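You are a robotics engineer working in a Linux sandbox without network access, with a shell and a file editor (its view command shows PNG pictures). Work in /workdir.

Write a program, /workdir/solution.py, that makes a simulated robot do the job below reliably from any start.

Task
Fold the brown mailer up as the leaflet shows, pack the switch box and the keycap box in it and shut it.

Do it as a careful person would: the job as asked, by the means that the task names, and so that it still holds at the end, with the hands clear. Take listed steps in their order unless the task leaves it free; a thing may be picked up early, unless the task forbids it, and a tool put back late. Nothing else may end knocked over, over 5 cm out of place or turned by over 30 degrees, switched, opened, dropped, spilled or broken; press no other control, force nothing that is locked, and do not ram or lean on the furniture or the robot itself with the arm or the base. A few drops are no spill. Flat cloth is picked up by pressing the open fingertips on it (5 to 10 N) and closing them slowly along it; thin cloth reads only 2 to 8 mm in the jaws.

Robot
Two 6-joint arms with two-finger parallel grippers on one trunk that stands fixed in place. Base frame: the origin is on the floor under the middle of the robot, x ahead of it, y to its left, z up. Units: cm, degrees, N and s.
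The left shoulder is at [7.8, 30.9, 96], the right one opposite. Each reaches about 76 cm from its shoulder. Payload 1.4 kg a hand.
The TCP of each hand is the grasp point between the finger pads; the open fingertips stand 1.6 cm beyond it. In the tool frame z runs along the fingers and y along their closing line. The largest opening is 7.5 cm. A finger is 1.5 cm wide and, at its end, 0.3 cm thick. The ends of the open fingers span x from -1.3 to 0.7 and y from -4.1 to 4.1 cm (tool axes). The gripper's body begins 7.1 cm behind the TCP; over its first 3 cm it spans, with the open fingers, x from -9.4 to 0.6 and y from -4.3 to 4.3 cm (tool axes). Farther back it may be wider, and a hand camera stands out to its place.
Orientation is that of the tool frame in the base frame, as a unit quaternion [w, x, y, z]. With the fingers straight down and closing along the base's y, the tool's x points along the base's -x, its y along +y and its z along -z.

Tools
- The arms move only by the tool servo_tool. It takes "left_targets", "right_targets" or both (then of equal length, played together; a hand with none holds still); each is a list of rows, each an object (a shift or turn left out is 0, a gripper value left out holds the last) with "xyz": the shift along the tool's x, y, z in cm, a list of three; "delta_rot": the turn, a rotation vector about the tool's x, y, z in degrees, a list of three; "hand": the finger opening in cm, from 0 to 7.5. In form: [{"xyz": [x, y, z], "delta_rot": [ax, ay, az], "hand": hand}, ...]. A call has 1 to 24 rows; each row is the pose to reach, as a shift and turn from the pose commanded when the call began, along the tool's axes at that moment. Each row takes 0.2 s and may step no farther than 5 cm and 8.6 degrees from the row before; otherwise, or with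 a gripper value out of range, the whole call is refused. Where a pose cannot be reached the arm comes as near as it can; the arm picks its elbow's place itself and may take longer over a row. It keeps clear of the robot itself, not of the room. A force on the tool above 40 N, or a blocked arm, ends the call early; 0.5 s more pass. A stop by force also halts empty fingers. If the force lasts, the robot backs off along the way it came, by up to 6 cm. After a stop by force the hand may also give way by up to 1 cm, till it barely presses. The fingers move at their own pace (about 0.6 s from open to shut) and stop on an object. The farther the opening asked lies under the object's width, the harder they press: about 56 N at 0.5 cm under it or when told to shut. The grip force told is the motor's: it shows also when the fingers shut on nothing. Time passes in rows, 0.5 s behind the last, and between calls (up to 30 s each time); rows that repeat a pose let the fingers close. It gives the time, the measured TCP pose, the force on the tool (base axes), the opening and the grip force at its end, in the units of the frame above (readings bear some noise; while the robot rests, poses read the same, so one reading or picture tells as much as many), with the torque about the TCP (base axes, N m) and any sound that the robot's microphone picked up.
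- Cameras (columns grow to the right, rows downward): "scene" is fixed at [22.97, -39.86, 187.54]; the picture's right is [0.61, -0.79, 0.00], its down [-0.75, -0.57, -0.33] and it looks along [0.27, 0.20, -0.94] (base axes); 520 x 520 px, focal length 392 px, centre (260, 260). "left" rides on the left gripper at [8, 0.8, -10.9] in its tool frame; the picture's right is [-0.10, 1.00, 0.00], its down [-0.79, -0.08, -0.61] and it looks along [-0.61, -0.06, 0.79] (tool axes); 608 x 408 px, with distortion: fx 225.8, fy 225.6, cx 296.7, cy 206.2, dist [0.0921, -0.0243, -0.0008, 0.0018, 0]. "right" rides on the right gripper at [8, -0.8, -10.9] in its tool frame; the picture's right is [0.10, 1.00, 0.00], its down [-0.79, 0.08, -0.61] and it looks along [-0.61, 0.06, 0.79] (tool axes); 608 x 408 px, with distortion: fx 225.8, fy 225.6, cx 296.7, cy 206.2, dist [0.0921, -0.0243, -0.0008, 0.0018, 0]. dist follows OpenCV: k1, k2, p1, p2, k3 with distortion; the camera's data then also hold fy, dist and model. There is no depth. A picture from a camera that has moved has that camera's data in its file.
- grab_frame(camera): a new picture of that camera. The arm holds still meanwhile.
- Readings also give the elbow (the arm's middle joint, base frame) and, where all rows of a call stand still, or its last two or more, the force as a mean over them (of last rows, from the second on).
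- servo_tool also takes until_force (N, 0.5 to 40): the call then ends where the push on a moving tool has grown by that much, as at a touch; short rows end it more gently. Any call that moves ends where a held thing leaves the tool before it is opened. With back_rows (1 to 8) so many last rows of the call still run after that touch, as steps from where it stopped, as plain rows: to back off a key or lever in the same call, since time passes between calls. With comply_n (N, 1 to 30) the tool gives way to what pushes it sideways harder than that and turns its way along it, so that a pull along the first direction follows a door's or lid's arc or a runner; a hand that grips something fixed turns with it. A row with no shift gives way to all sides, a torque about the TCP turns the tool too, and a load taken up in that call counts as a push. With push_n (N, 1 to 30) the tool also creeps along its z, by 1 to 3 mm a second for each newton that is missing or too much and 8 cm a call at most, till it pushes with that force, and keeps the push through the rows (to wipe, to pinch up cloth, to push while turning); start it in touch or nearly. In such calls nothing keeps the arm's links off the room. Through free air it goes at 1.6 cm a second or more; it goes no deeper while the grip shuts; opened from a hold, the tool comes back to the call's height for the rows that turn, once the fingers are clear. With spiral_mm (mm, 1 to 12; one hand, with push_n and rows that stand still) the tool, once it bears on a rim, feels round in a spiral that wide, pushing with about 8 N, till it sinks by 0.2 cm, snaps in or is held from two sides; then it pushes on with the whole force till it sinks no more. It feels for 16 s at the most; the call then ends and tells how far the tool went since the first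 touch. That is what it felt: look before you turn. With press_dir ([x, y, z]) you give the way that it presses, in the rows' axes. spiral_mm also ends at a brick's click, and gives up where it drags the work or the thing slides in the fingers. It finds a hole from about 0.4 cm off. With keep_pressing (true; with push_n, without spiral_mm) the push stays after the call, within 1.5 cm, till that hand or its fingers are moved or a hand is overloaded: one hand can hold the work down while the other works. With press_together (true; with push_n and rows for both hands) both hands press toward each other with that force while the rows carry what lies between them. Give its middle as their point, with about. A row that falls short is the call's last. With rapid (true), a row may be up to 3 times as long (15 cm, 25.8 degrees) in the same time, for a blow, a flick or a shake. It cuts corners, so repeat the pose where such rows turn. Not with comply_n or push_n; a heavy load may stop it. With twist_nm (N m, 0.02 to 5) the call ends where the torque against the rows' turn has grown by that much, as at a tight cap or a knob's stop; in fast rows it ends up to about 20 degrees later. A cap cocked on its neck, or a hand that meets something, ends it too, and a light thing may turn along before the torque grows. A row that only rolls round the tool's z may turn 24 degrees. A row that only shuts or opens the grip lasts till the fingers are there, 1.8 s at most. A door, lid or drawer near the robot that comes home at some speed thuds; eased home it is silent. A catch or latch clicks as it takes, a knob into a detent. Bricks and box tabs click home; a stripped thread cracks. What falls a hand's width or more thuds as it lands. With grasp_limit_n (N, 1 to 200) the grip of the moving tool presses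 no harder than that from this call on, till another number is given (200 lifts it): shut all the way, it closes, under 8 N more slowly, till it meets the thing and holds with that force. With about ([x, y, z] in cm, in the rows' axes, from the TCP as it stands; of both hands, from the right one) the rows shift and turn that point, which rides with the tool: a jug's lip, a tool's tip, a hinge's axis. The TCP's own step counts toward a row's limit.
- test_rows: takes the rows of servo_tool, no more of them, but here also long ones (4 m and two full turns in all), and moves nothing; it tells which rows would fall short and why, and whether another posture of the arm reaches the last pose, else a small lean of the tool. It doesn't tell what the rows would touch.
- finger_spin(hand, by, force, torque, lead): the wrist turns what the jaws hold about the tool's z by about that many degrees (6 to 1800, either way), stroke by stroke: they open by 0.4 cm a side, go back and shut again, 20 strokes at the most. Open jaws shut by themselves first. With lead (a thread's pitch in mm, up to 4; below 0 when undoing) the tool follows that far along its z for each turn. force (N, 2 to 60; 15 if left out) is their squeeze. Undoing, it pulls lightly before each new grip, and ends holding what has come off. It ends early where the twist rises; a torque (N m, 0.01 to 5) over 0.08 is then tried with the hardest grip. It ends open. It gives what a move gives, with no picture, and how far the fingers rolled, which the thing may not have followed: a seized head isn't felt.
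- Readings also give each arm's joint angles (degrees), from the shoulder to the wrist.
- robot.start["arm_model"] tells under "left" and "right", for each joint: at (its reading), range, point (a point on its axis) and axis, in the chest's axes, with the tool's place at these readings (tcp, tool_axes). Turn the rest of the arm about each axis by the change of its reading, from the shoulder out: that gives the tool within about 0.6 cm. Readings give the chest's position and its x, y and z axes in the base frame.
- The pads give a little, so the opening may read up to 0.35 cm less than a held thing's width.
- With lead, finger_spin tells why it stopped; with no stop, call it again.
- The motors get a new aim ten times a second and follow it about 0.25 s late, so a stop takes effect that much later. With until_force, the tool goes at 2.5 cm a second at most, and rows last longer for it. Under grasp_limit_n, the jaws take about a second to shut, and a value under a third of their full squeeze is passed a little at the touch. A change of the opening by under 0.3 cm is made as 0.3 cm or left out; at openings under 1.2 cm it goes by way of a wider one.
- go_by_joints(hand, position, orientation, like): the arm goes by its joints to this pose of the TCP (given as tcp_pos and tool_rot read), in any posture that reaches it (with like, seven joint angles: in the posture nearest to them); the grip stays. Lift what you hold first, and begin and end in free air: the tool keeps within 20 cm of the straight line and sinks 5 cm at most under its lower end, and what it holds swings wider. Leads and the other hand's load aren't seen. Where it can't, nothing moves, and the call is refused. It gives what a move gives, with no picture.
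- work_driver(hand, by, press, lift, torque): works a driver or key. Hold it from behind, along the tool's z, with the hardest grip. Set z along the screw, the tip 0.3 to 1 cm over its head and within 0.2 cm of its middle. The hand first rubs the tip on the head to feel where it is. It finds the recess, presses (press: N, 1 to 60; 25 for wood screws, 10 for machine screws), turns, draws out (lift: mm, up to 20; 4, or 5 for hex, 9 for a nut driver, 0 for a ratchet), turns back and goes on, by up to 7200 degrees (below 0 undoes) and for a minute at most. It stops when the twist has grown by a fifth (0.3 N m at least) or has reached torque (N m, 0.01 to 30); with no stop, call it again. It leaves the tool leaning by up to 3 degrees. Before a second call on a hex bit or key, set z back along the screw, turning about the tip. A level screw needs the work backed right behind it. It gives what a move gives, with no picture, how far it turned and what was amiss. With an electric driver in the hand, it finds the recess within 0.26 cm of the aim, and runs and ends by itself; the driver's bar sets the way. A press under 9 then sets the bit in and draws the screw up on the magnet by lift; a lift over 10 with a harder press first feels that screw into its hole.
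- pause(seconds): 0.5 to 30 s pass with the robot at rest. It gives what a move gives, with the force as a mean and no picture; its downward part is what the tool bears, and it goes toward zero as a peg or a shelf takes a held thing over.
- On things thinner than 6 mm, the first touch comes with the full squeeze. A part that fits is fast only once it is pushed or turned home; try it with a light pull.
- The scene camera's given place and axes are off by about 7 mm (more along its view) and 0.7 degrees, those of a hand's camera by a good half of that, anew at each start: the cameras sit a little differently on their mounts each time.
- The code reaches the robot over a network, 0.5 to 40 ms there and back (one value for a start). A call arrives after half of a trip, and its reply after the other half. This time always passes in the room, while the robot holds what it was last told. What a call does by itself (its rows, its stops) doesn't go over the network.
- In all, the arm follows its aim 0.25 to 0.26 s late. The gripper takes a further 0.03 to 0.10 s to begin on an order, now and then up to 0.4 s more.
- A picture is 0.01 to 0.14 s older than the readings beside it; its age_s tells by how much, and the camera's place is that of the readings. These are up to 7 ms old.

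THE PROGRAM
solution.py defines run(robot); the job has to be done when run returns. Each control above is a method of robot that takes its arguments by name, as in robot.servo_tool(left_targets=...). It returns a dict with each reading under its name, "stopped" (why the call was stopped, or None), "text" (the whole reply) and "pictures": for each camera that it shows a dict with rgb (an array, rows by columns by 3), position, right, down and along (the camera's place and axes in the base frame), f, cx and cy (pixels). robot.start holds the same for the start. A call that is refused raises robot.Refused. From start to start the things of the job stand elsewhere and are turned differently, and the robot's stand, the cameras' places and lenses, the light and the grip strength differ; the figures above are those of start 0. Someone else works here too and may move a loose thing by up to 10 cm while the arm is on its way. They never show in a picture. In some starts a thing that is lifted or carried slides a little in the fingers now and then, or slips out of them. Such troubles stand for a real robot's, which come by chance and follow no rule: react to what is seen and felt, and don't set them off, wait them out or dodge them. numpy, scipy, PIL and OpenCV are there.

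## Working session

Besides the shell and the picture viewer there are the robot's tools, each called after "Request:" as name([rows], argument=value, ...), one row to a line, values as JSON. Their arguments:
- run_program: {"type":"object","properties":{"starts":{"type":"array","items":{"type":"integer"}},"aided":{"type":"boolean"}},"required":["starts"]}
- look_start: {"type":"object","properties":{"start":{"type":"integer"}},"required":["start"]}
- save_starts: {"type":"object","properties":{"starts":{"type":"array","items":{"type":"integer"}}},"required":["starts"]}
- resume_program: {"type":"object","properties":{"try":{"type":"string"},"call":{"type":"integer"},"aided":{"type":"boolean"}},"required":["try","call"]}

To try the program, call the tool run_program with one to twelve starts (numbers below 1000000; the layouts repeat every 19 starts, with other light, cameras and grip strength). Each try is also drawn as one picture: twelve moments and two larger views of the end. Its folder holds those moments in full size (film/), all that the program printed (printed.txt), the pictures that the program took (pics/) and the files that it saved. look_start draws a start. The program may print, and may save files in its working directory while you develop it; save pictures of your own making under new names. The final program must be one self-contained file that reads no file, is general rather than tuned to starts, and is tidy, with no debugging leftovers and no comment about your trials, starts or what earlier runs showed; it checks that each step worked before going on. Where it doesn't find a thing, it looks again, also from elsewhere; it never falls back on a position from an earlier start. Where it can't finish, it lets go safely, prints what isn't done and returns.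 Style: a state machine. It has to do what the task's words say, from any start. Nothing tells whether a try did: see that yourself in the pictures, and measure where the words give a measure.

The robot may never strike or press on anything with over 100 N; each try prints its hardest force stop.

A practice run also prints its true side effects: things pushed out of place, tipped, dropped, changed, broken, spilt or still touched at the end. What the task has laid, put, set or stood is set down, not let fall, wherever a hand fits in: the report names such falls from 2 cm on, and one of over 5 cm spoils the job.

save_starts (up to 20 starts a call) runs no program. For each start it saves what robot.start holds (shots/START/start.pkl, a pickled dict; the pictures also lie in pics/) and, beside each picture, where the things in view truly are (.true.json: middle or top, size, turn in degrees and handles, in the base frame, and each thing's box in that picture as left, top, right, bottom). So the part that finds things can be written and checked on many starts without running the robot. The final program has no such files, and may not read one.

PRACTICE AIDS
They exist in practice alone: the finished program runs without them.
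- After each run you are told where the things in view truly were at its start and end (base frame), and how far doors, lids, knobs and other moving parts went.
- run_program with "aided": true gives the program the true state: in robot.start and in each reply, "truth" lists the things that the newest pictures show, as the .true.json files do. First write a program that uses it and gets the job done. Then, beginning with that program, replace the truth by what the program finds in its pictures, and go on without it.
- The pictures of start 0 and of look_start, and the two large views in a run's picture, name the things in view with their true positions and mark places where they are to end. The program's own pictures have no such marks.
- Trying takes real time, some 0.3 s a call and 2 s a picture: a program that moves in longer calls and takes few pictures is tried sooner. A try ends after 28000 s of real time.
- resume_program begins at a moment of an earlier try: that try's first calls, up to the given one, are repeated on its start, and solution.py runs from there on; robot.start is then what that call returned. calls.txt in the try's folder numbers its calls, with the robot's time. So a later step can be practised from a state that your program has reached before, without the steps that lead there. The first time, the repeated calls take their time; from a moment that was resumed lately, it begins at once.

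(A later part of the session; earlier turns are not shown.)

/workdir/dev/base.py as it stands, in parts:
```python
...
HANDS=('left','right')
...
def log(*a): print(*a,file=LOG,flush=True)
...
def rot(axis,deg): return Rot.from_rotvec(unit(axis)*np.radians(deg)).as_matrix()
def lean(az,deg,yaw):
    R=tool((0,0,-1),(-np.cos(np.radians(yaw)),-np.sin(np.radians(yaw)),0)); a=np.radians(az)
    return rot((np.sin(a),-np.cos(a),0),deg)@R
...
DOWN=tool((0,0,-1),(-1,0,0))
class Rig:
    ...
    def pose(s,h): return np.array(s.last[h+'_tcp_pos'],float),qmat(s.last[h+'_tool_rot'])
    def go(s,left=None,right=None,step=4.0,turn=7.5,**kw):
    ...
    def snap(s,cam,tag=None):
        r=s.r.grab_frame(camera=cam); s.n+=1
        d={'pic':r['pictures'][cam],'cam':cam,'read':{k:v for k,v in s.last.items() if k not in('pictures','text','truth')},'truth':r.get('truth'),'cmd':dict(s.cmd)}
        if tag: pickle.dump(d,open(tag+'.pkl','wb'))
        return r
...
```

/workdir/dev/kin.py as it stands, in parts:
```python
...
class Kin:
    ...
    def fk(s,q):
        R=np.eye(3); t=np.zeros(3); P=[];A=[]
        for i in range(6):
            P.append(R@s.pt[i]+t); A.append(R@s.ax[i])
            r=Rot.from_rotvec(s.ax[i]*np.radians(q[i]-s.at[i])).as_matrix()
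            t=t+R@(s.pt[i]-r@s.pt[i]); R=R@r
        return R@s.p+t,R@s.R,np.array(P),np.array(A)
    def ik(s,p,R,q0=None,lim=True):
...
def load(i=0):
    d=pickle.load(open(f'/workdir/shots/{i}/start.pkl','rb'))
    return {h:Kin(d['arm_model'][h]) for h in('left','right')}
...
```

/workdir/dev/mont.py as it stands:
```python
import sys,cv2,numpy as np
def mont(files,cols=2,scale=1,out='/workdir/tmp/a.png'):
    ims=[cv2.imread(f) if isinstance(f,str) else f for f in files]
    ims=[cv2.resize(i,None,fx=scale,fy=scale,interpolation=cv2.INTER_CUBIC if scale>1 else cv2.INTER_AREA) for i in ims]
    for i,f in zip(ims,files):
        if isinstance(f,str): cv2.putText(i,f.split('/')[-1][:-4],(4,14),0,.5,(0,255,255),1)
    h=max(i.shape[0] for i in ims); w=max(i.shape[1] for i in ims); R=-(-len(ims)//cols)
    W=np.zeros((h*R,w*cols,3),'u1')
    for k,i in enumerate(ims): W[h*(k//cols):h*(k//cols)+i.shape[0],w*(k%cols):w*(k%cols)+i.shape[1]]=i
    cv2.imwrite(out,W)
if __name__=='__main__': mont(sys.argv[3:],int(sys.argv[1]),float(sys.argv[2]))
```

Request:
run_program(starts=[18])

```text
start 18: the program ran to its end; ended at 80 s after 65 calls; force stops 0; side effects: none; picture: runs/003_start18/film.png
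truly, at the start (base frame, cm): brown mailer middle [46.7, -5.1, 74.1], turned -65.0 degrees; switch box middle [43.2, 23.0, 74.8], turned 169.0 degrees; brown mailer inside top [47.1, -4.9, 74.3], turned -65.0 degrees; keycap box middle [44.4, -28.8, 74.8], turned -149.0 degrees; screen spray middle [44.0, 45.6, 79.5], turned -90.0 degrees; air blower middle [43.5, 52.3, 79.8], turned -90.0 degrees; red lens brush middle [43.0, 58.8, 78.8], turned -90.0 degrees; putty pot middle [52.5, 48.3, 76.9], turned -90.0 degrees; folded teal t-shirt middle [56.4, -52.6, 76.9], turned -89.0 degrees; lens fluid bottle middle [53.0, 55.3, 77.4], turned -90.0 degrees; folded black t-shirt middle [58.1, -52.1, 74.9], turned -91.0 degrees; cleaning caddy middle [53.3, 52.8, 75.2], turned -90.0 degrees; brown mailer left inner wall middle [39.2, 11.3, 74.1], turned to -0.0 degrees (shut 90.0, open 0.0); brown mailer left wall top middle [40.5, 8.5, 74.1], turned to -0.0 degrees (shut 90.0, open 0.0); brown mailer right front ear middle [44.1, -18.2, 74.1], turned to -0.0 degrees (shut 90.0, open 0.0)
truly, at the end (base frame, cm): brown mailer middle [46.7, -5.1, 74.1], turned -65.0 degrees; switch box middle [43.2, 23.0, 74.8], turned 169.0 degrees; keycap box middle [44.4, -28.8, 74.8], turned -149.0 degrees; brown mailer left back ear middle [49.4, 7.9, 74.1], turned to 0.0 degrees (shut 90.0, open 0.0); brown mailer back wall middle [54.1, -1.7, 74.1], turned to -0.0 degrees (shut 90.0, open 0.0); brown mailer left outer wall middle [41.8, 5.6, 74.1], turned to -0.0 degrees (shut 90.0, open 0.0); brown mailer left wall top middle [40.5, 8.5, 74.1], turned to -0.0 degrees (shut 90.0, open 0.0); brown mailer left lid wing middle [57.1, 10.5, 74.1], turned to 0.0 degrees (shut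 90.0, open 0.0); brown mailer lid middle [61.2, 1.6, 74.1], turned to -0.0 degrees (shut 90.0, open 0.0); brown mailer left inner wall middle [39.2, 11.3, 74.1], turned to -0.0 degrees (shut 90.0, open 0.0); brown mailer front wall middle [39.5, -8.5, 74.1], turned to 0.0 degrees (shut 90.0, open 0.0); brown mailer right back ear middle [58.4, -11.6, 74.1], turned to 0.0 degrees (shut 90.0, open 0.0); brown mailer right outer wall middle [51.7, -15.8, 74.1], turned to -0.0 degrees (shut 90.0, open 0.0); brown mailer right lid wing middle [65.4, -7.3, 74.1], turned to 0.0 degrees (shut 90.0, open 0.0); brown mailer tuck flap middle [68.1, 4.7, 74.1], turned to -0.0 degrees (shut 90.0, open 0.0); brown mailer right front ear middle [44.1, -18.2, 74.1], turned to -0.0 degrees (shut 90.0, open 0.0)
truly, parts that move: brown mailer left inner wall turns from 90 (shut) to 0 (open) degrees: -0 at the start, -0 to -0 on the way, -0 at the end; brown mailer left wall top turns from 90 (shut) to 0 (open) degrees: -0 at the start, -0 to -0 on the way, -0 at the end; brown mailer right front ear turns from 90 (shut) to 0 (open) degrees: -0 at the start, -0 to -0 on the way, -0 at the end; brown mailer right inner wall turns from 90 (shut) to 0 (open) degrees: -0 at the start, -0 to -0 on the way, -0 at the end; brown mailer right wall top turns from 90 (shut) to 0 (open) degrees: -0 at the start, -0 to -0 on the way, -0 at the end; brown mailer right outer wall turns from 90 (shut) to 0 (open) degrees: -0 at the start, -0 to -0 on the way, -0 at the end; brown mailer left back ear turns from 90 (shut) to 0 (open) degrees: 0 at the start, 0 to 0 on the way, 0 at the end; brown mailer left outer wall turns from 90 (shut) to 0 (open) degrees: -0 at the start, -0 to -0 on the way,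 -0 at the end
```

```bash
cd /workdir; R=runs/003_start18; cut -c1-200 $R/log.txt; P=$R/pics; F=($(ls $P/*.png | grep -v 000_)); python3 dev/mont.py 2 1.5 ${F[@]:0:6}
```

```text
a 5 l tip [41.99 -3.11 91.86] err [-0.28  0.42  0.26] [-0.3 -0.9 -0.2] F [-4.6, 3.5, 1.7] gap 7.49
a 5 r tip [ 41.87 -22.33  86.76] err [-0.15 -0.32  0.36] [-0.3 -0.7  0.1] F [-3.1, -1.1, -0.7] gap 7.49
b 9 l tip [41.98 -3.15 91.89] err [-0.29  0.38  0.29] [-0.4 -1.  -0.3] F [-2.6, 2.3, 0.6] gap 7.49
b 9 r tip [ 41.9  -22.06  85.99] err [-0.08 -0.05 -0.41] [-0.4  0.7 -0.6] F [4.5, 0.1, 0.1] gap 0.0
c 13 l tip [41.97 -3.2  91.92] err [-0.29  0.33  0.32] [-0.4 -1.  -0.4] F [-2.7, 2.1, -0.3] gap 7.49
c 13 r tip [ 41.83 -21.92  86.13] err [-0.15  0.08 -0.27] [-0.1  0.7  0.8] F [5.8, 1.0, 0.3] gap 7.42
p 17 l tip [46.9  -3.92 88.27] err [-0.12  0.1   0.25] [-0.7 -0.8 -0.2] F [-4.4, 5.3, 0.1] gap 0.0
p 19 l tip [47.03 -4.01 80.51] err [0.02 0.   0.5 ] [-0.5 -0.5 -0.3] F [-3.1, 3.3, 0.7] gap 0.0
p 21 l tip [47.04 -4.18 77.63] err [ 0.03 -0.17  0.62] [-0.6 -0.5 -0.2] F [-0.7, 0.0, 2.6] gap 0.0
  call 23 ["left hand out of reach, approached as far as the arm can: row 3 (row 3: the arm can't take that pose from this posture; short by 2.4 cm and 4.0 degrees)"]
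STOP None
p 23 l tip [47.14 -4.19 86.12] err [0. 0. 0.] [0. 0. 0.] F [-4.5, 4.6, -0.3] gap 0.0
p 25 l tip [46.45 -4.04 82.74] err [-0.5  -0.06 -1.23] [ 1.2  1.7 -0.7] F [7.1, -3.9, -2.0] gap 0.0
p 27 l tip [46.8  -3.61 82.65] err [-0.16  0.36 -1.32] [0.8 2.2 0.7] F [1.6, -2.1, -0.6] gap 0.0
p 29 l tip [46.8  -4.05 83.99] err [-0.19 -0.05 -0.01] [0.1 0.1 0. ] F [-8.4, 7.1, -0.6] gap 0.0
p 31 l tip [46.45 -3.94 82.65] err [-0.5   0.03 -1.34] [ 1.4  1.7 -0.2] F [8.9, -6.0, -0.5] gap 0.0
p 33 l tip [56.61 -3.86 82.44] err [-0.37  0.11 -1.52] [1.  1.8 0.8] F [5.0, -4.7, -1.0] gap 0.0
p 35 l tip [41.93 10.97 81.4 ] err [-0.06 -0.05 -0.6 ] [ 0.9  0.6 -0.3] F [7.6, -5.5, -0.8] gap 0.0
p 37 l tip [ 50.13 -11.61  81.6 ] err [ 0.15  0.37 -0.37] [0.6 1.5 0.7] F [-6.2, 7.5, 0.6] gap 0.0
p 39 l tip [ 50.12 -11.62  81.62] err [ 0.14  0.36 -0.35] [0.6 1.5 0.7] F [-3.8, 3.3, 0.4] gap 0.0
p 42 r tip [46.7  -4.22 88.22] err [-0.31 -0.21  0.22] [-0.2  0.1 -0.7] F [0.3, 1.1, 0.4] gap 0.0
p 44 r tip [46.93 -4.07 80.46] err [-0.09 -0.07  0.45] [ 0.4 -0.6 -0.3] F [0.0, 0.2, 2.1] gap 0.0
p 46 r tip [46.95 -3.98 77.51] err [-0.07  0.02  0.5 ] [ 0.2 -0.4 -0.3] F [0.8, 0.1, 2.1] gap 0.0
p 48 r tip [46.85 -4.22 88.03] err [-0.17 -0.25  0.02] [ 1.  -0.7 -0.3] F [-7.3, -4.8, -2.5] gap 0.0
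p 50 r tip [46.75 -3.84 83.27] err [-0.23  0.17 -0.72] [-0.5  0.8 -0. ] F [5.1, 4.5, -3.1] gap 0.0
p 52 r tip [47.   -4.04 83.9 ] err [ 0.01 -0.03 -0.1 ] [-0.7 -0.1  0.5] F [3.7, 2.6, -1.5] gap 0.0
p 54 r tip [46.98 -4.07 84.38] err [-0.03 -0.09  0.37] [ 0.6 -0.4  0.1] F [-7.2, -3.3, -1.7] gap 0.0
p 56 r tip [46.9  -4.17 83.26] err [-0.07 -0.16 -0.74] [-0.4  1.  -0.4] F [3.2, 3.4, -0.3] gap 0.0
p 58 r tip [57.01 -3.64 84.67] err [0.   0.34 0.66] [ 0.2 -0.8  0.8] F [0.6, 0.8, 3.3] gap 0.0
p 60 r tip [ 41.99 -18.54  81.46] err [-0.01  0.45 -0.54] [0.3 0.2 0.2] F [1.7, 1.4, 0.0] gap 0.0
p 62 r tip [49.84  3.29 82.42] err [-0.16 -0.69  0.43] [-0.3  0.2 -0.6] F [-4.2, -2.6, 2.3] gap 0.0
p 64 r tip [49.83  3.32 82.44] err [-0.17 -0.67  0.45] [-0.2  0.2 -0.6] F [-3.4, -2.7, 1.4] gap 0.0
```

View /workdir/tmp/a.png

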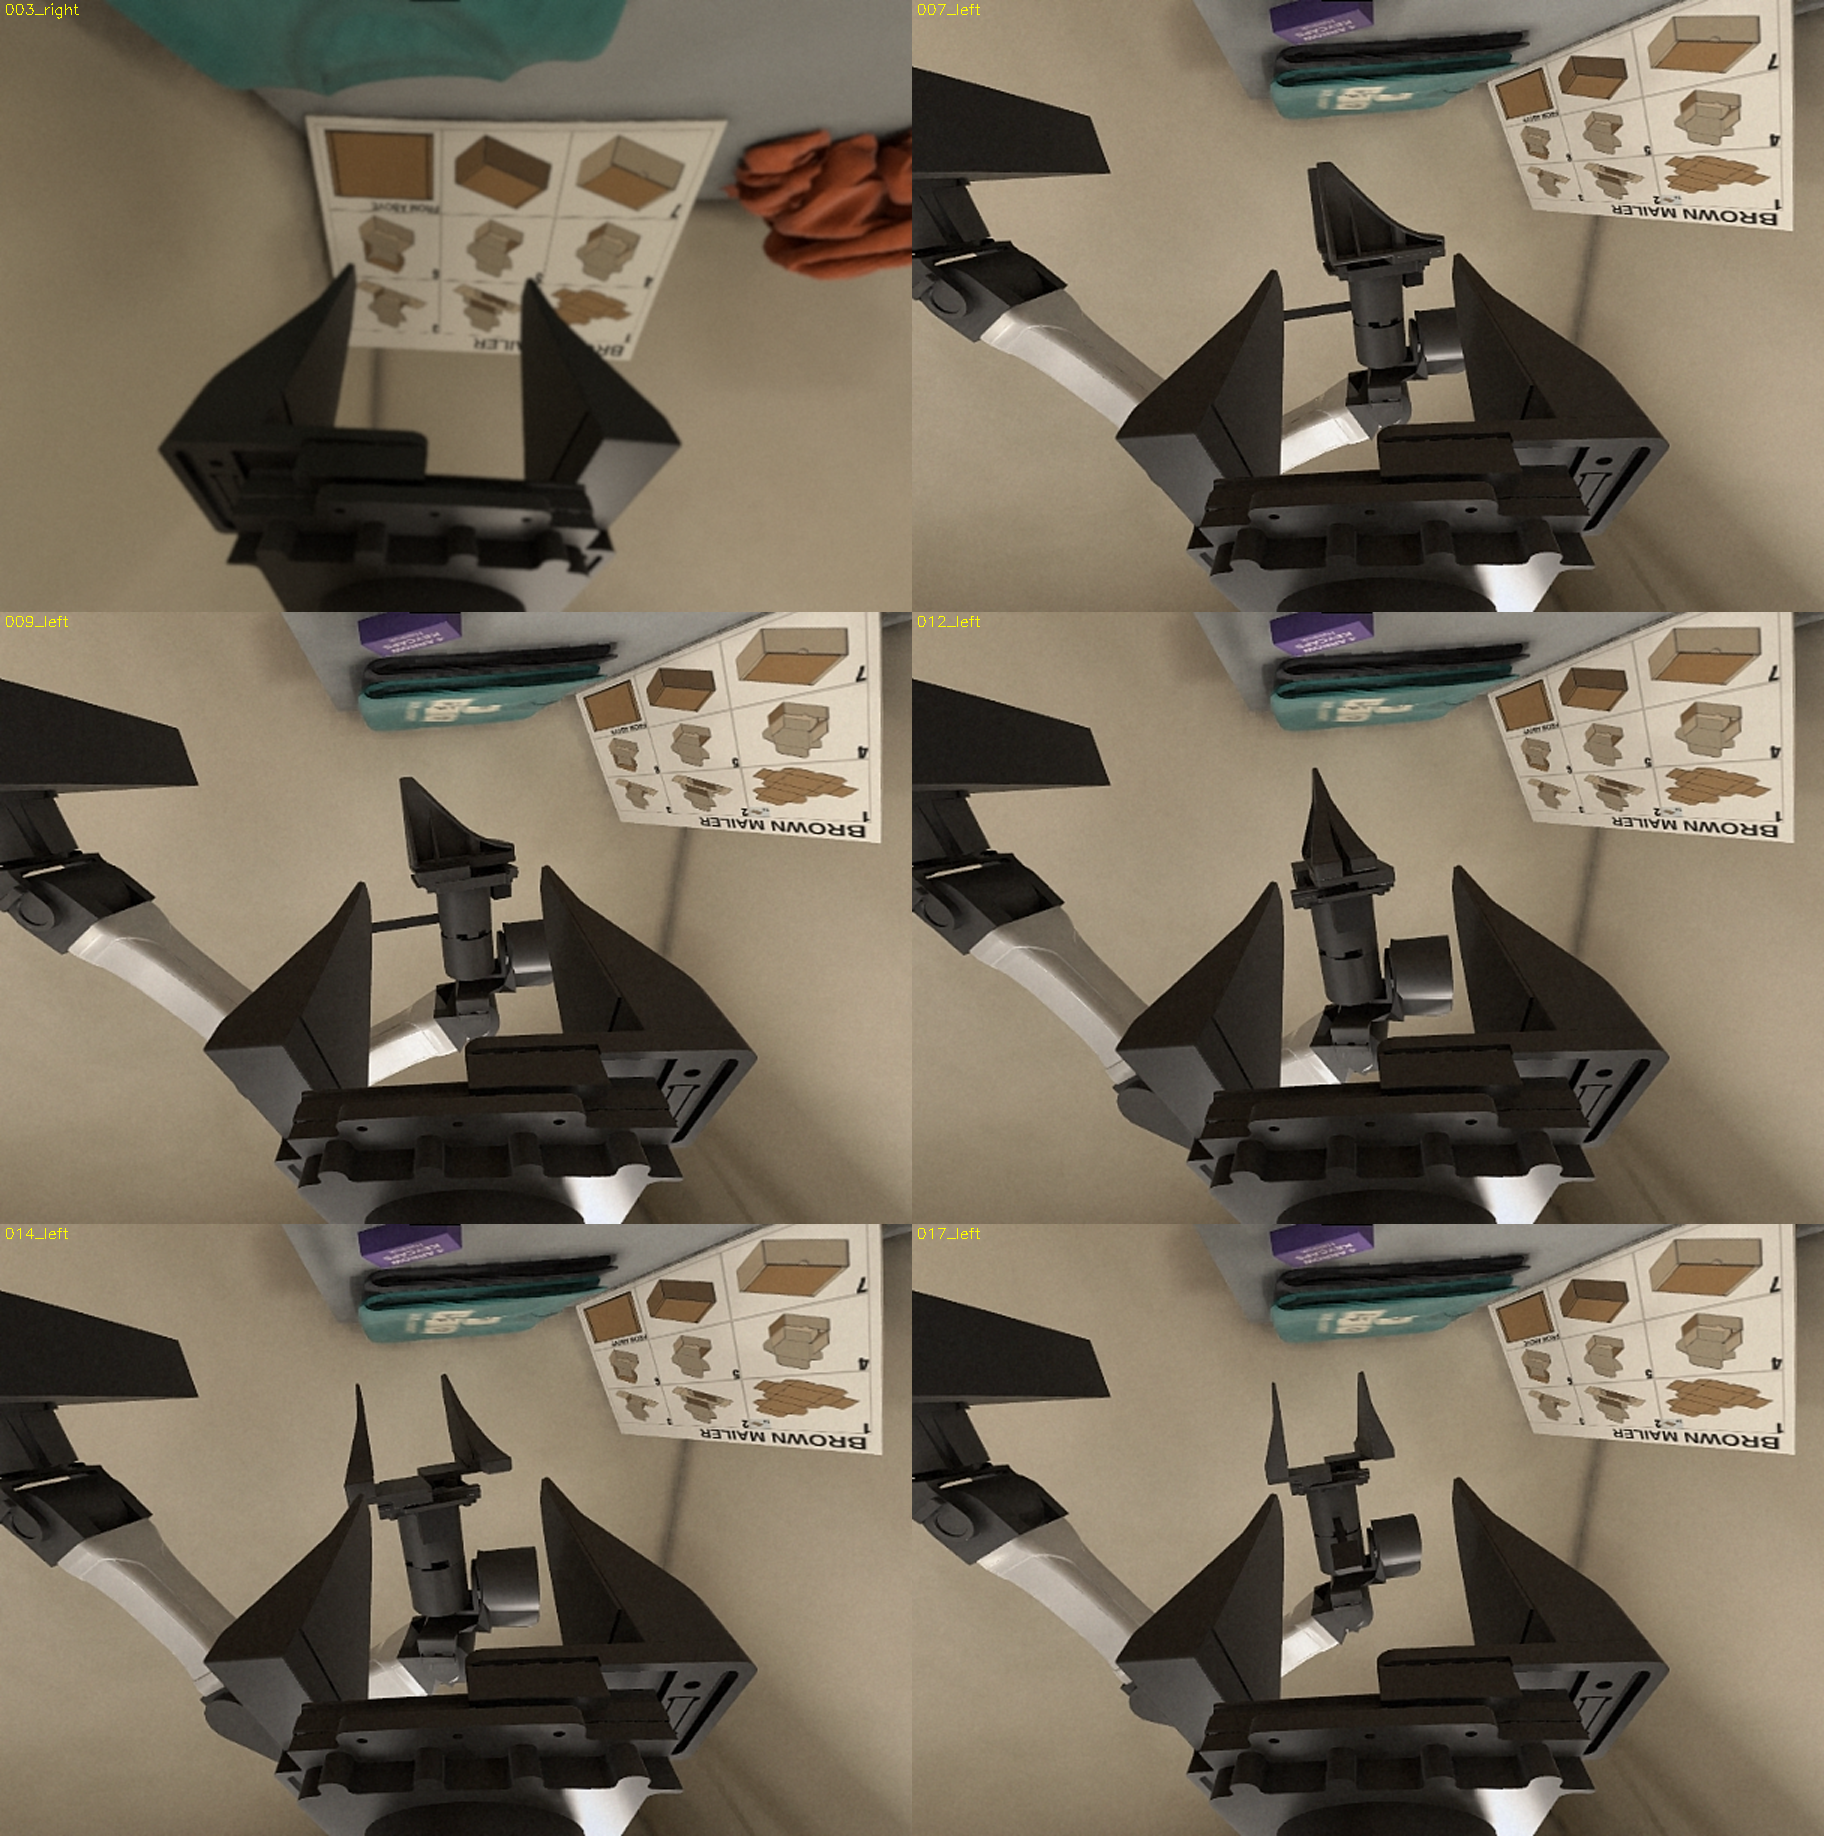

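```bash
cd /workdir; cat > tmp/t.py <<'E'
import pickle,cv2,sys
sys.path.insert(0,'dev'); from mont import mont
import numpy as np
L=[pickle.load(open(f'runs/003_start18/p{k:02d}.pkl','rb'))['pic']['rgb'][:,:,::-1].copy() for k in (1,2,5,14)]
mont(L,2,1.5)
E
python3 tmp/t.py
```

```text
(no output)
```

View /workdir/tmp/a.png

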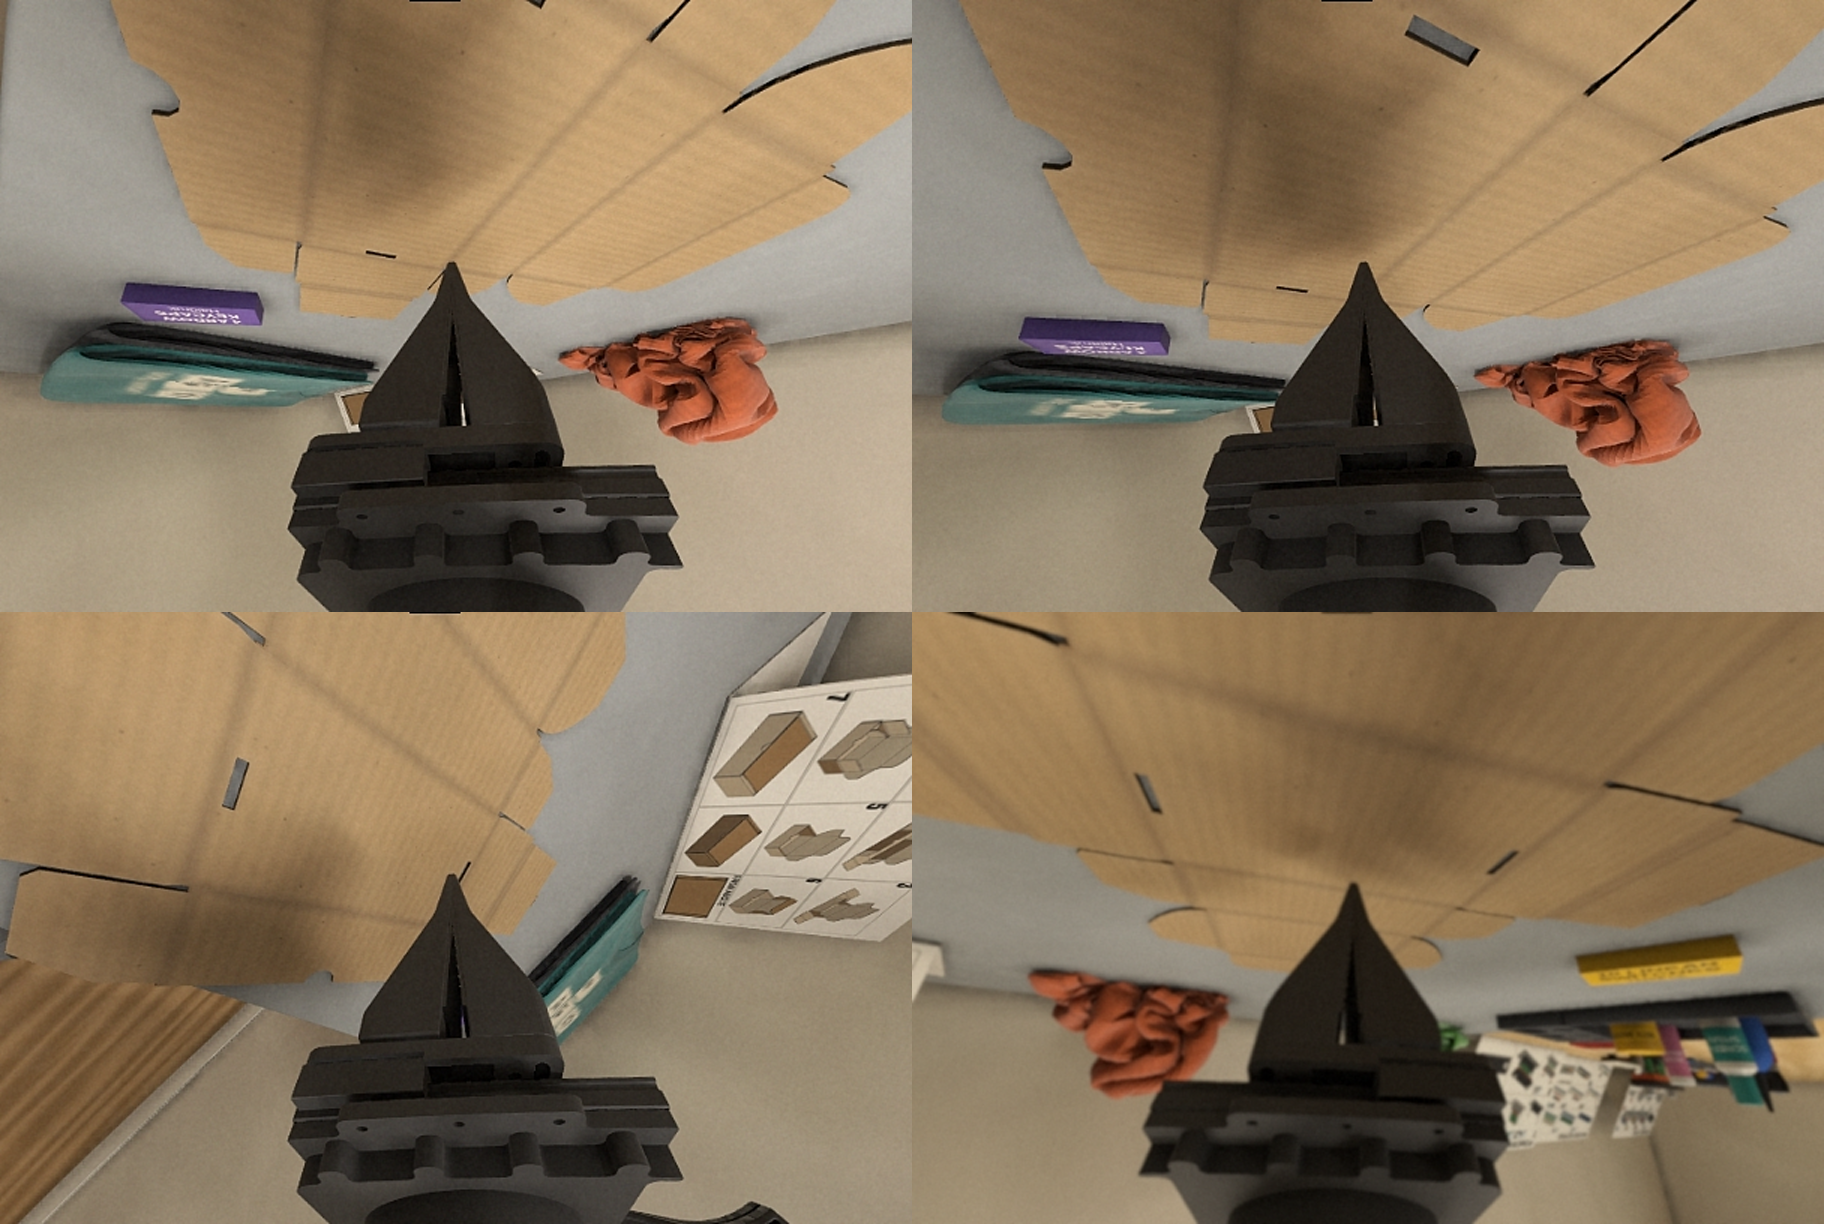

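```bash
cd /workdir; cat > dev/model0.py <<'E'
import numpy as np, cv2
from scipy.spatial.transform import Rotation as Rot
def project(cam,P,R=None,t=None):
    R=np.column_stack([cam['right'],cam['down'],cam['along']]) if R is None else R
    t=cam['position'] if t is None else t
    c=(P-t)@R; z=np.maximum(c[...,2],1e-3); x=c[...,0]/z; y=c[...,1]/z
    ok=c[...,2]>1
    if 'dist' in cam:
        k1,k2,p1,p2,k3=cam['dist']; r=x*x+y*y; ok&=r<2.6; r=np.minimum(r,2.6); s=1+k1*r+k2*r*r
        x,y=x*s+2*p1*x*y+p2*(r+2*x*x),y*s+p1*(r+2*y*y)+2*p2*x*y
    return np.stack([cam['cx']+cam['f']*x,cam['cy']+cam.get('fy',cam['f'])*y],-1),ok
HALF=[(-9.9,0),(-10.2,.7),(-10.9,1),(-10.9,8.5),(-10.75,8.5),(-10.75,11),(-9.2,13.3),(-5.8,13.3),(-5.5,13),(-5.5,8.7),(-5.15,8.85),(-5.15,14.62),(-4.8,14.62),(-4.75,20.95),(4.75,20.95),(4.8,14.62),(5.15,14.62),(5.15,8.85),(5.5,8.7),(5.5,13),(5.8,13.3),(9.2,13.3),(10.75,11),(10.75,8.5),(11,8),(11.9,9.6),(13.5,11.3),(15.8,12.65),(18.3,12.65),(20.2,7.75),(20.93,7.75),(20.93,7.3),(24.5,7.2),(25.6,6.7),(26.05,5.7),(26.05,0)]
OUT=np.array(HALF+[(u,-v) for u,v in HALF[-2:0:-1]])
def samples(poly,step=.3):
    P=[];N=[]
    for a,b in zip(poly,np.roll(poly,-1,0)):
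        L=np.linalg.norm(b-a); n=int(L/step)
        if L<.8: continue
        d=(b-a)/L
        for s in (np.arange(n)+.5)/n: P.append(a+s*(b-a)); N.append((-d[1],d[0]))
    return np.array(P),np.array(N)
def chroma(rgb):
    f=cv2.GaussianBlur(rgb.astype('f4'),(0,0),.7)
    return (f[...,0]-f[...,2])
def fitflat(cam,M,out=OUT,h=.2):
    R=Rot.from_matrix(np.column_stack([cam['right'],cam['down'],cam['along']])).as_matrix(); t=np.array(cam['position'])
    P,N=samples(out); P3=np.c_[P,np.full(len(P),h)]@M[0].T+M[1]; N3=np.c_[N,np.zeros(len(P))]@M[0].T
    C=chroma(cam['rgb']); G=cam['rgb'].astype('f4').mean(2)
    for rng in [40,30,20,12,8,5,3,3]:
        x,ok=project(cam,P3,R,t); x2,_=project(cam,P3+.05*np.cross(N3,(0,0,1)),R,t); x3,_=project(cam,P3+.05*N3,R,t)
        d=x2-x; n=np.c_[-d[:,1],d[:,0]]; n/=np.linalg.norm(n,axis=1)[:,None]+1e-9; n*=np.sign(((x3-x)*n).sum(1))[:,None]
        s=np.arange(-rng-2,rng+2.1,.5); X=(x[:,None]+s[None,:,None]*n[:,None]).astype('f4')
        pr=cv2.remap(C,X[...,0],X[...,1],cv2.INTER_LINEAR,borderValue=np.nan)
        gr=np.nan_to_num(pr[:,:-4]-pr[:,4:]); k=(gr*np.exp(-.5*(s[2:-2]/rng)**2)).argmax(1); i=np.arange(len(k))
        k=np.clip(k,1,gr.shape[1]-2); a,b,c=gr[i,k-1],gr[i,k],gr[i,k+1]
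        off=s[2:-2][k]+.5*np.clip(.5*(a-c)/(a-2*b+c-1e-6),-1,1); good=ok&(b>15)
        tgt=x+off[:,None]*n
        for it in range(4):
            f=lambda dd:((project(cam,P3,Rot.from_rotvec(dd[3:]).as_matrix()@R,t+dd[:3])[0]-tgt)*n).sum(1)[good]
            r=f(np.zeros(6)); J=np.column_stack([(f(e*1e-4)-r)/1e-4 for e in np.eye(6)])
            w=1/(1+(r/(rng/4))**2)**2
            dd=-np.linalg.solve(J.T@(J*w[:,None])+np.diag([1,1,1,300,300,300])*rng,J.T@(w*r))
            R=Rot.from_rotvec(dd[3:]).as_matrix()@R; t=t+dd[:3]
    return R,t,good.sum(),np.median(np.abs(r))
E
cat > tmp/t.py <<'E'
import pickle,cv2,sys
sys.path.insert(0,'dev'); from mont import mont
from model0 import *
np.set_printoptions(suppress=True,linewidth=150)
M=(Rot.from_euler('z',25,degrees=True).as_matrix(),np.array([46.7,-5.1,74]))
acc=0;W=0;s=25
u,v=np.meshgrid(28-np.arange(41*s)/s,23-np.arange(46*s)/s,indexing='ij'); G=np.stack([u,v,0*u+.2],-1)@M[0].T+M[1]
for k in range(24):
    d=pickle.load(open(f'runs/003_start18/p{k:02d}.pkl','rb')); c=d['pic']; h=d['cam']
    R,t,n,e=fitflat(c,M)
    R0=Rot.from_matrix(np.column_stack([c['right'],c['down'],c['along']])).as_matrix()
    q=d['read'][h+'_tool_rot']; T=Rot.from_quat(q[1:]+q[:1]).as_matrix(); tp=np.array(d['read'][h+'_tcp_pos'])+1.6*T[:,2]
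    tt=t+R@R0.T@(tp-c['position']); rv=np.degrees(Rot.from_matrix(R@R0.T).as_rotvec())
    print(k,h[0],n,round(e,2),'dtip',(tt-tp).round(2),'drot',rv.round(1),'tool',(T.T@rv).round(1),d['read'][h+'_joint angles'])
    if e<.5 and h=='left':
        x,ok=project(c,G,R,t); x=x.astype('f4'); im=cv2.remap(c['rgb'],x[...,0],x[...,1],cv2.INTER_LINEAR).astype('f4')
        m=cv2.erode((cv2.blur(c['rgb'].mean(2),(9,9))>70).astype('f4'),np.ones((7,7))); w=cv2.remap(m,x[...,0],x[...,1],cv2.INTER_LINEAR)*ok*((t[2]-74)/np.linalg.norm(G-t,axis=2)**3)**2
        acc=acc+im*w[...,None];W=W+w
im=(acc/(W[...,None]+1e-20)).astype('u1')[:,:,::-1].copy()
cv2.polylines(im,[np.round(np.c_[(23-OUT[:,1])*s,(28-OUT[:,0])*s]).astype('i4')],True,(255,0,0),1)
cv2.imwrite('tmp/a.png',im)
E
python3 tmp/t.py
```

```text
0 l 326 0.24 dtip [-0.1  -0.08 -0.04] drot [ 0.6 -0.4  2.6] tool [-2.   0.1 -1.9] [39.9, 39.5, 0.0, 73.1, 36.4, 91.0, 1.8]
1 l 358 0.28 dtip [-0.1  -0.02  0.04] drot [ 0.7 -0.2  2.4] tool [-1.9  0.3 -1.7] [39.8, 45.2, 0.0, 81.3, 22.7, 90.9, 1.8]
2 l 362 0.29 dtip [-0.04  0.09  0.06] drot [ 0.7 -0.2  2.5] tool [-1.8  0.3 -1.8] [40.0, 48.4, 0.0, 82.8, 18.1, 90.9, 1.8]
3 l 363 0.32 dtip [ 0.13 -0.15  0.05] drot [ 1.1 -0.7  2.3] tool [-1.8  0.1 -1.9] [39.8, 69.1, 0.0, 19.6, 76.1, 90.7, 1.7]
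4 l 292 0.4 dtip [0.28 0.44 0.04] drot [ 0.5 -0.1  2.4] tool [-0.5 -1.7 -1.6] [34.6, 34.7, 0.0, 103.6, 3.9, 87.6, 77.2]
5 l 259 0.38 dtip [-0.51  0.72 -0.43] drot [ 0.4 -0.1  2.3] tool [-0.2  1.7 -1.6] [45.7, 35.5, 0.0, 102.2, 4.9, 94.8, -72.5]
6 l 294 0.43 dtip [-0.6   0.38 -0.04] drot [ 1.2 -1.3  2.1] tool [-0.7  2.2 -1.6] [45.0, 51.8, 0.0, 59.6, 54.0, 92.0, -72.8]
7 l 370 0.46 dtip [ 0.36  0.14 -0.12] drot [ 1.3 -1.   1.9] tool [-0.4 -2.  -1.5] [35.2, 52.7, 0.0, 60.6, 53.9, 89.5, 77.5]
8 l 291 0.4 dtip [-0.4  -0.2  -0.08] drot [0.4 0.2 2.3] tool [-1.7  0.3 -1.5] [34.3, 52.0, 0.0, 70.5, 14.7, 92.5, 2.7]
9 l 438 0.35 dtip [-0.1  -0.24 -0.02] drot [ 1.2 -0.9  2. ] tool [-1.8 -0.3 -1.8] [28.0, 36.6, 0.0, 90.1, 44.3, 91.1, 3.8]
10 l 269 0.38 dtip [-0.09  0.18 -0.07] drot [0.5 0.2 2.4] tool [-1.8  0.5 -1.6] [43.5, 51.6, 0.0, 73.5, 11.4, 90.9, 1.8]
11 l 267 0.37 dtip [-0.1   0.17 -0.1 ] drot [0.4 0.1 2.5] tool [-1.9  0.4 -1.6] [43.5, 51.6, 0.0, 73.5, 11.4, 90.9, 1.8]
12 r 343 0.32 dtip [-0.77 -0.5  -0.29] drot [-1.2  2.1 -3.6] tool [1.5 2.4 3.2] [31.8, 29.2, 0.0, 89.2, 31.9, 87.4, -4.4]
13 r 296 0.29 dtip [-0.75 -0.43 -0.27] drot [-1.1  2.  -3.5] tool [1.5 2.2 3.2] [31.8, 35.7, 0.0, 98.3, 15.5, 87.3, -4.7]
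14 r 304 0.31 dtip [-0.74 -0.47 -0.32] drot [-1.   1.9 -3.6] tool [1.5 2.2 3.3] [31.9, 39.3, 0.0, 99.8, 10.4, 87.4, -4.7]
15 r 310 0.4 dtip [-0.5  -0.47  0.14] drot [-2.   0.9 -3.7] tool [1.8 1.9 3.4] [32.2, 50.9, 0.0, 49.7, 68.3, 88.6, -5.0]
16 r 187 0.21 dtip [-0.34 -0.97 -0.75] drot [-0.5  2.  -3.2] tool [-1.6  1.7  3. ] [37.9, 25.4, 0.0, 118.2, -2.7, 90.2, -79.6]
17 r 320 0.34 dtip [-0.07  0.01 -0.28] drot [-0.2  3.1 -3. ] tool [ 2.6 -0.1  3.4] [24.5, 26.3, 0.0, 115.1, -0.3, 81.8, 69.1]
18 r 317 0.34 dtip [ 0.14 -0.06  0.06] drot [-1.5  2.1 -3.6] tool [ 2.7 -0.4  3.5] [26.3, 39.6, 0.0, 80.4, 44.6, 86.7, 69.0]
19 r 214 0.26 dtip [-0.27 -1.28 -0.18] drot [-1.5  0.8 -3.8] tool [-1.2  1.8  3.5] [37.3, 39.6, 0.0, 82.6, 43.8, 89.8, -79.7]
20 r 232 0.36 dtip [-0.73 -0.15 -0.62] drot [ 0.1  2.9 -2.8] tool [0.8 2.4 3.1] [26.4, 40.6, 0.0, 87.2, 6.6, 85.9, -4.3]
21 r 306 0.33 dtip [-0.5  -0.06  0.13] drot [-1.5  1.6 -3.3] tool [1.3 2.  3.1] [17.7, 30.0, 0.0, 100.7, 39.5, 88.5, -6.1]
22 r 237 0.33 dtip [-0.53 -0.62 -0.66] drot [-0.6  2.6 -3.6] tool [1.6 2.4 3.5] [36.3, 38.7, 0.0, 95.8, 0.9, 86.4, -3.7]
23 r 252 0.33 dtip [-0.52 -0.62 -0.67] drot [-0.6  2.6 -3.7] tool [1.7 2.4 3.5] [36.4, 38.7, 0.0, 95.8, 0.9, 86.4, -3.7]
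```

View /workdir/tmp/a.png

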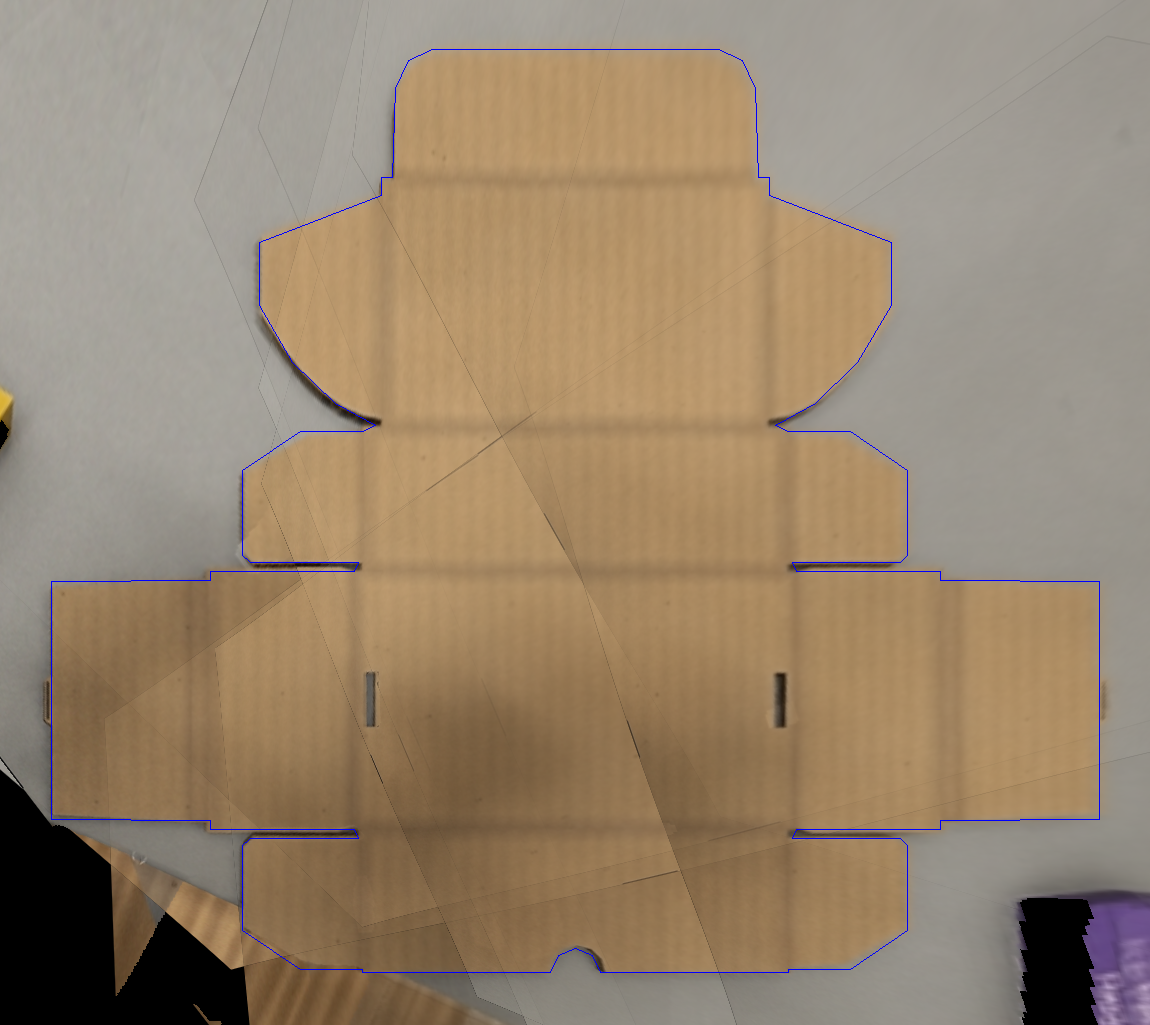

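```bash
cd /workdir; cat > tmp/t.py <<'E'
import pickle,cv2,sys
sys.path.insert(0,'dev')
from model0 import *; from kin import *
from scipy.optimize import least_squares
np.set_printoptions(suppress=True,linewidth=170,precision=2)
M=(Rot.from_euler('z',25,degrees=True).as_matrix(),np.array([46.7,-5.1,74]))
K=load(18); D={'left':[],'right':[]}
for k in range(24):
    d=pickle.load(open(f'runs/003_start18/p{k:02d}.pkl','rb')); c=d['pic']; h=d['cam']
    R,t,n,e=fitflat(c,M)
    R0=Rot.from_matrix(np.column_stack([c['right'],c['down'],c['along']])).as_matrix()
    q=d['read'][h+'_tool_rot']; T=Rot.from_quat(q[1:]+q[:1]).as_matrix(); p=np.array(d['read'][h+'_tcp_pos'])
    Q=np.array(d['read'][h+'_joint angles'])[[0,1,3,4,5,6]]
    D[h].append((R,t,R0,c['position'],T,p,K[h].fk(Q),d['read'][h+'_ft_force']))
pickle.dump(D,open('tmp/D.pkl','wb'))
for h in D:
  for name,sig in [('joints+cam',[3]*6+[.001]*6+[.4]*3+[.4]*3),('joints+base+cam',[3]*6+[2]*3+[.001]*3+[.4]*3+[.4]*3),('all',[3]*6+[2]*3+[3]*3+[.4]*3+[.4]*3),('base+tool',[.001]*6+[2]*3+[3]*3+[.4]*3+[3]*3)]:
    def res(x,show=False):
        out=[]
        for R,t,R0,t0,T,p,(pp,RR,P,A),F in D[h]:
            c=t0.copy(); Rc=R0@Rot.from_rotvec(np.radians(x[15:18])).as_matrix(); c=c+T@x[12:15]
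            for i in range(5,-1,-1):
                r=Rot.from_rotvec(A[i]*np.radians(x[i])).as_matrix(); c=P[i]+r@(c-P[i]); Rc=r@Rc
            r=Rot.from_rotvec(np.radians(x[9:12])).as_matrix(); c=r@(c-(45,0,80))+(45,0,80)+x[6:9]; Rc=r@Rc
            l=R0.T@(p+1.6*T[:,2]-t0)
            out.append(np.r_[(c+Rc@l-t-R@l)/.1,np.degrees(Rot.from_matrix(Rc@R.T).as_rotvec())/.25])
        if show: return np.array(out)*([.1]*3+[.25]*3)
        return np.r_[np.ravel(out),x/sig]
    s=least_squares(res,np.zeros(18)); r=res(s.x,True)
    print(h,name,s.x,'rms',np.sqrt((r**2).mean(0)))
    if name=='joints+base+cam': print(r.T[:3])
E
python3 tmp/t.py
```

```text
left joints+cam [ 0.26 -0.05  0.83 -0.55  2.01  1.95  0.   -0.   -0.    0.   -0.    0.   -0.23 -0.33 -0.24  0.05 -0.06 -0.  ] rms [0.12 0.12 0.07 0.14 0.19 0.14]
left joints+base+cam [ 0.02 -0.78  1.15 -0.13  1.92  1.74  0.07 -0.33 -0.56  0.   -0.    0.   -0.23 -0.33 -0.41  0.04 -0.08 -0.01] rms [0.12 0.1  0.06 0.12 0.21 0.14]
[[-0.06 -0.07 -0.13 -0.03  0.02 -0.08  0.2   0.19  0.16 -0.01 -0.11 -0.09]
 [ 0.08  0.03 -0.08 -0.06 -0.05 -0.14  0.03  0.06  0.21  0.13 -0.12 -0.1 ]
 [-0.02 -0.07 -0.07  0.   -0.08  0.1   0.01  0.04  0.05 -0.05  0.03  0.06]]
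left all [ 0.11  0.56  1.22 -0.08  1.56  2.11  0.5  -0.41  0.64 -0.51 -1.4  -0.08 -0.24 -0.3  -0.35 -0.02 -0.04 -0.  ] rms [0.11 0.09 0.06 0.12 0.21 0.14]
left base+tool [-0.    0.    0.    0.    0.    0.    0.14  0.37 -0.47  1.25 -0.85  0.7  -0.24 -0.74 -0.47  0.14  1.25 -1.31] rms [0.12 0.13 0.12 0.15 0.28 0.3 ]
right joints+cam [-0.17  1.52 -1.62  2.05  1.13  3.12  0.    0.   -0.   -0.    0.    0.    0.24  0.34 -0.59  0.24 -0.24 -0.21] rms [0.11 0.12 0.09 0.12 0.21 0.26]
right joints+base+cam [ 0.28 -0.26  0.22  2.05  1.3   3.49  0.78  0.08 -0.46 -0.   -0.    0.    0.24  0.32 -0.59  0.19 -0.27 -0.22] rms [0.08 0.1  0.06 0.14 0.17 0.26]
[[ 0.12  0.11  0.1  -0.05  0.01  0.03 -0.1  -0.05  0.07 -0.12 -0.05 -0.05]
 [ 0.05 -0.02  0.03  0.08 -0.22 -0.1   0.03  0.1  -0.12 -0.05  0.11  0.11]
 [-0.03 -0.06 -0.    0.01  0.02 -0.   -0.06  0.17 -0.06  0.01 -0.    0.01]]
right all [-0.06  0.8   0.24  2.07  0.99  3.79  0.88  0.35  0.43  0.19 -1.14  0.47  0.23  0.29 -0.52  0.13 -0.3  -0.23] rms [0.09 0.09 0.05 0.11 0.15 0.23]
right base+tool [-0.    0.    0.    0.    0.    0.    0.03 -0.63 -0.59 -1.7   1.04 -0.42  0.27  1.08 -0.45  0.48 -2.39  2.32] rms [0.1  0.16 0.17 0.23 0.26 0.26]
```

```bash
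cd /workdir; sed -n '3,22p' dev/kin.py > dev/kinc.py; cat >> dev/kinc.py <<'E'
SHORT={'front wall':'F','back wall':'B','lid':'Lid','tuck flap':'T','left outer wall':'Lo','left wall top':'Lt','left inner wall':'Li','right outer wall':'Ro','right wall top':'Rt','right inner wall':'Ri','left front ear':'LFe','right front ear':'RFe','left back ear':'LBe','right back ear':'RBe','left lid wing':'Lw','right lid wing':'Rw'}
def tsum(tr):
    s=''
    for t in tr or []:
        if t['name']=='brown mailer': s=f"M{t['centre']} {t['yaw']} t{t['tilt']} "+s
        elif t['name'][13:] in SHORT and abs(t['now'])>.4: s+=f"{SHORT[t['name'][13:]]}={t['now']:.0f} "
    return s
class TRig(Rig):
    def __init__(s,robot,dq,M,model=None,cmd=None):
        Rig.__init__(s,robot,cmd); m=model or robot.start['arm_model']
        s.K={h:Kin(m[h]) for h in HANDS}; s.dq={h:np.array(dq[h]) for h in HANDS}; s.M=M
    def q(s,h): return np.array(s.last[h+'_joint angles'])[[0,1,3,4,5,6]]
    def true(s,h):
        p,R=s.pose(h); q=s.q(h); a=s.K[h].fk(q); b=s.K[h].fk(q+s.dq[h])
        R=b[1]@a[1].T@R; p=p+b[0]-a[0]
        return s.M[0].T@(p+1.6*R[:,2]-s.M[1]),s.M[0].T@R
    def T(s,h,p,R,g=None):
        R=s.M[0]@R; p=s.M[0]@np.array(p,float)+s.M[1]-1.6*R[:,2]
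        q,e=s.K[h].ik(p,R,s.q(h))
        if e>.05: log('UNREACH',h,p.round(1),q.round(0),round(e,2))
        a=s.K[h].fk(q-s.dq[h]); return a[0],a[1],g
    def mv(s,left=None,right=None,**kw):
        f=lambda h,l: None if l is None else [s.T(h,*x) for x in (l if isinstance(l,list) else [l])]
        return s.go(left=f('left',left),right=f('right',right),**kw)
    def st(s,tag='',hands=HANDS):
        o=f'{tag} #{s.n}'
        for h in hands:
            p,R=s.true(h); F=s.M[0].T@np.array(s.last[h+'_ft_force'])
            o+=f" {h[0]}:{p.round(2)} e{(s.M[0].T@(s.pose(h)[0]-s.cmd[h][0])).round(1)} F{F.round(0)}"
        log(o,tsum(s.last.get('truth')))
np.set_printoptions(suppress=True)
DQ18={'left':[0.26,-0.05,0.83,-0.55,2.01,1.95],'right':[-0.17,1.52,-1.62,2.05,1.13,3.12]}
M18=(rot((0,0,1),25),A(46.7,-5.1,74))
E
cat > dev/e1.py <<'E'
def run(robot):
    g=TRig(robot,DQ18,M18)
    g.go(left=(A(40,25,95),DOWN),right=(A(36,-30,95),DOWN))
    g.snap('scene')
    RL=lean(-85,35,-85)
    g.mv(left=((2,5,6),RL,0)); g.st('L')
    for z in [2,1,.5,0,-.5,-1,-1.5,-2]:
        g.mv(left=((2,5,z),RL,0)); g.st('L',['left'])
    RR=lean(0,15,-90)
    g.mv(right=((-12.5,-4,6),RR,0)); g.st('R'); g.snap('right'); g.snap('scene')
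    for z in [2,1,.5,0,-.5]:
        g.mv(right=((-12.5,-4,z),RR,0)); g.st('R',['right'])
    g.snap('right'); g.snap('scene')
    for u in [-12,-11.5,-11,-10.5,-10]:
        g.mv(right=((u,-4,-.5),RR,0)); g.st('R',['right'])
    g.snap('right'); g.snap('scene')
    for z in [0,.5,1,1.5,2,2.5]:
        g.mv(right=((-10,-4,z),RR,0)); g.st('R',['right'])
    g.snap('right'); g.snap('scene')
    g.st()
E
cat dev/base.py dev/kinc.py dev/e1.py > solution.py
```

```text
(no output)
```

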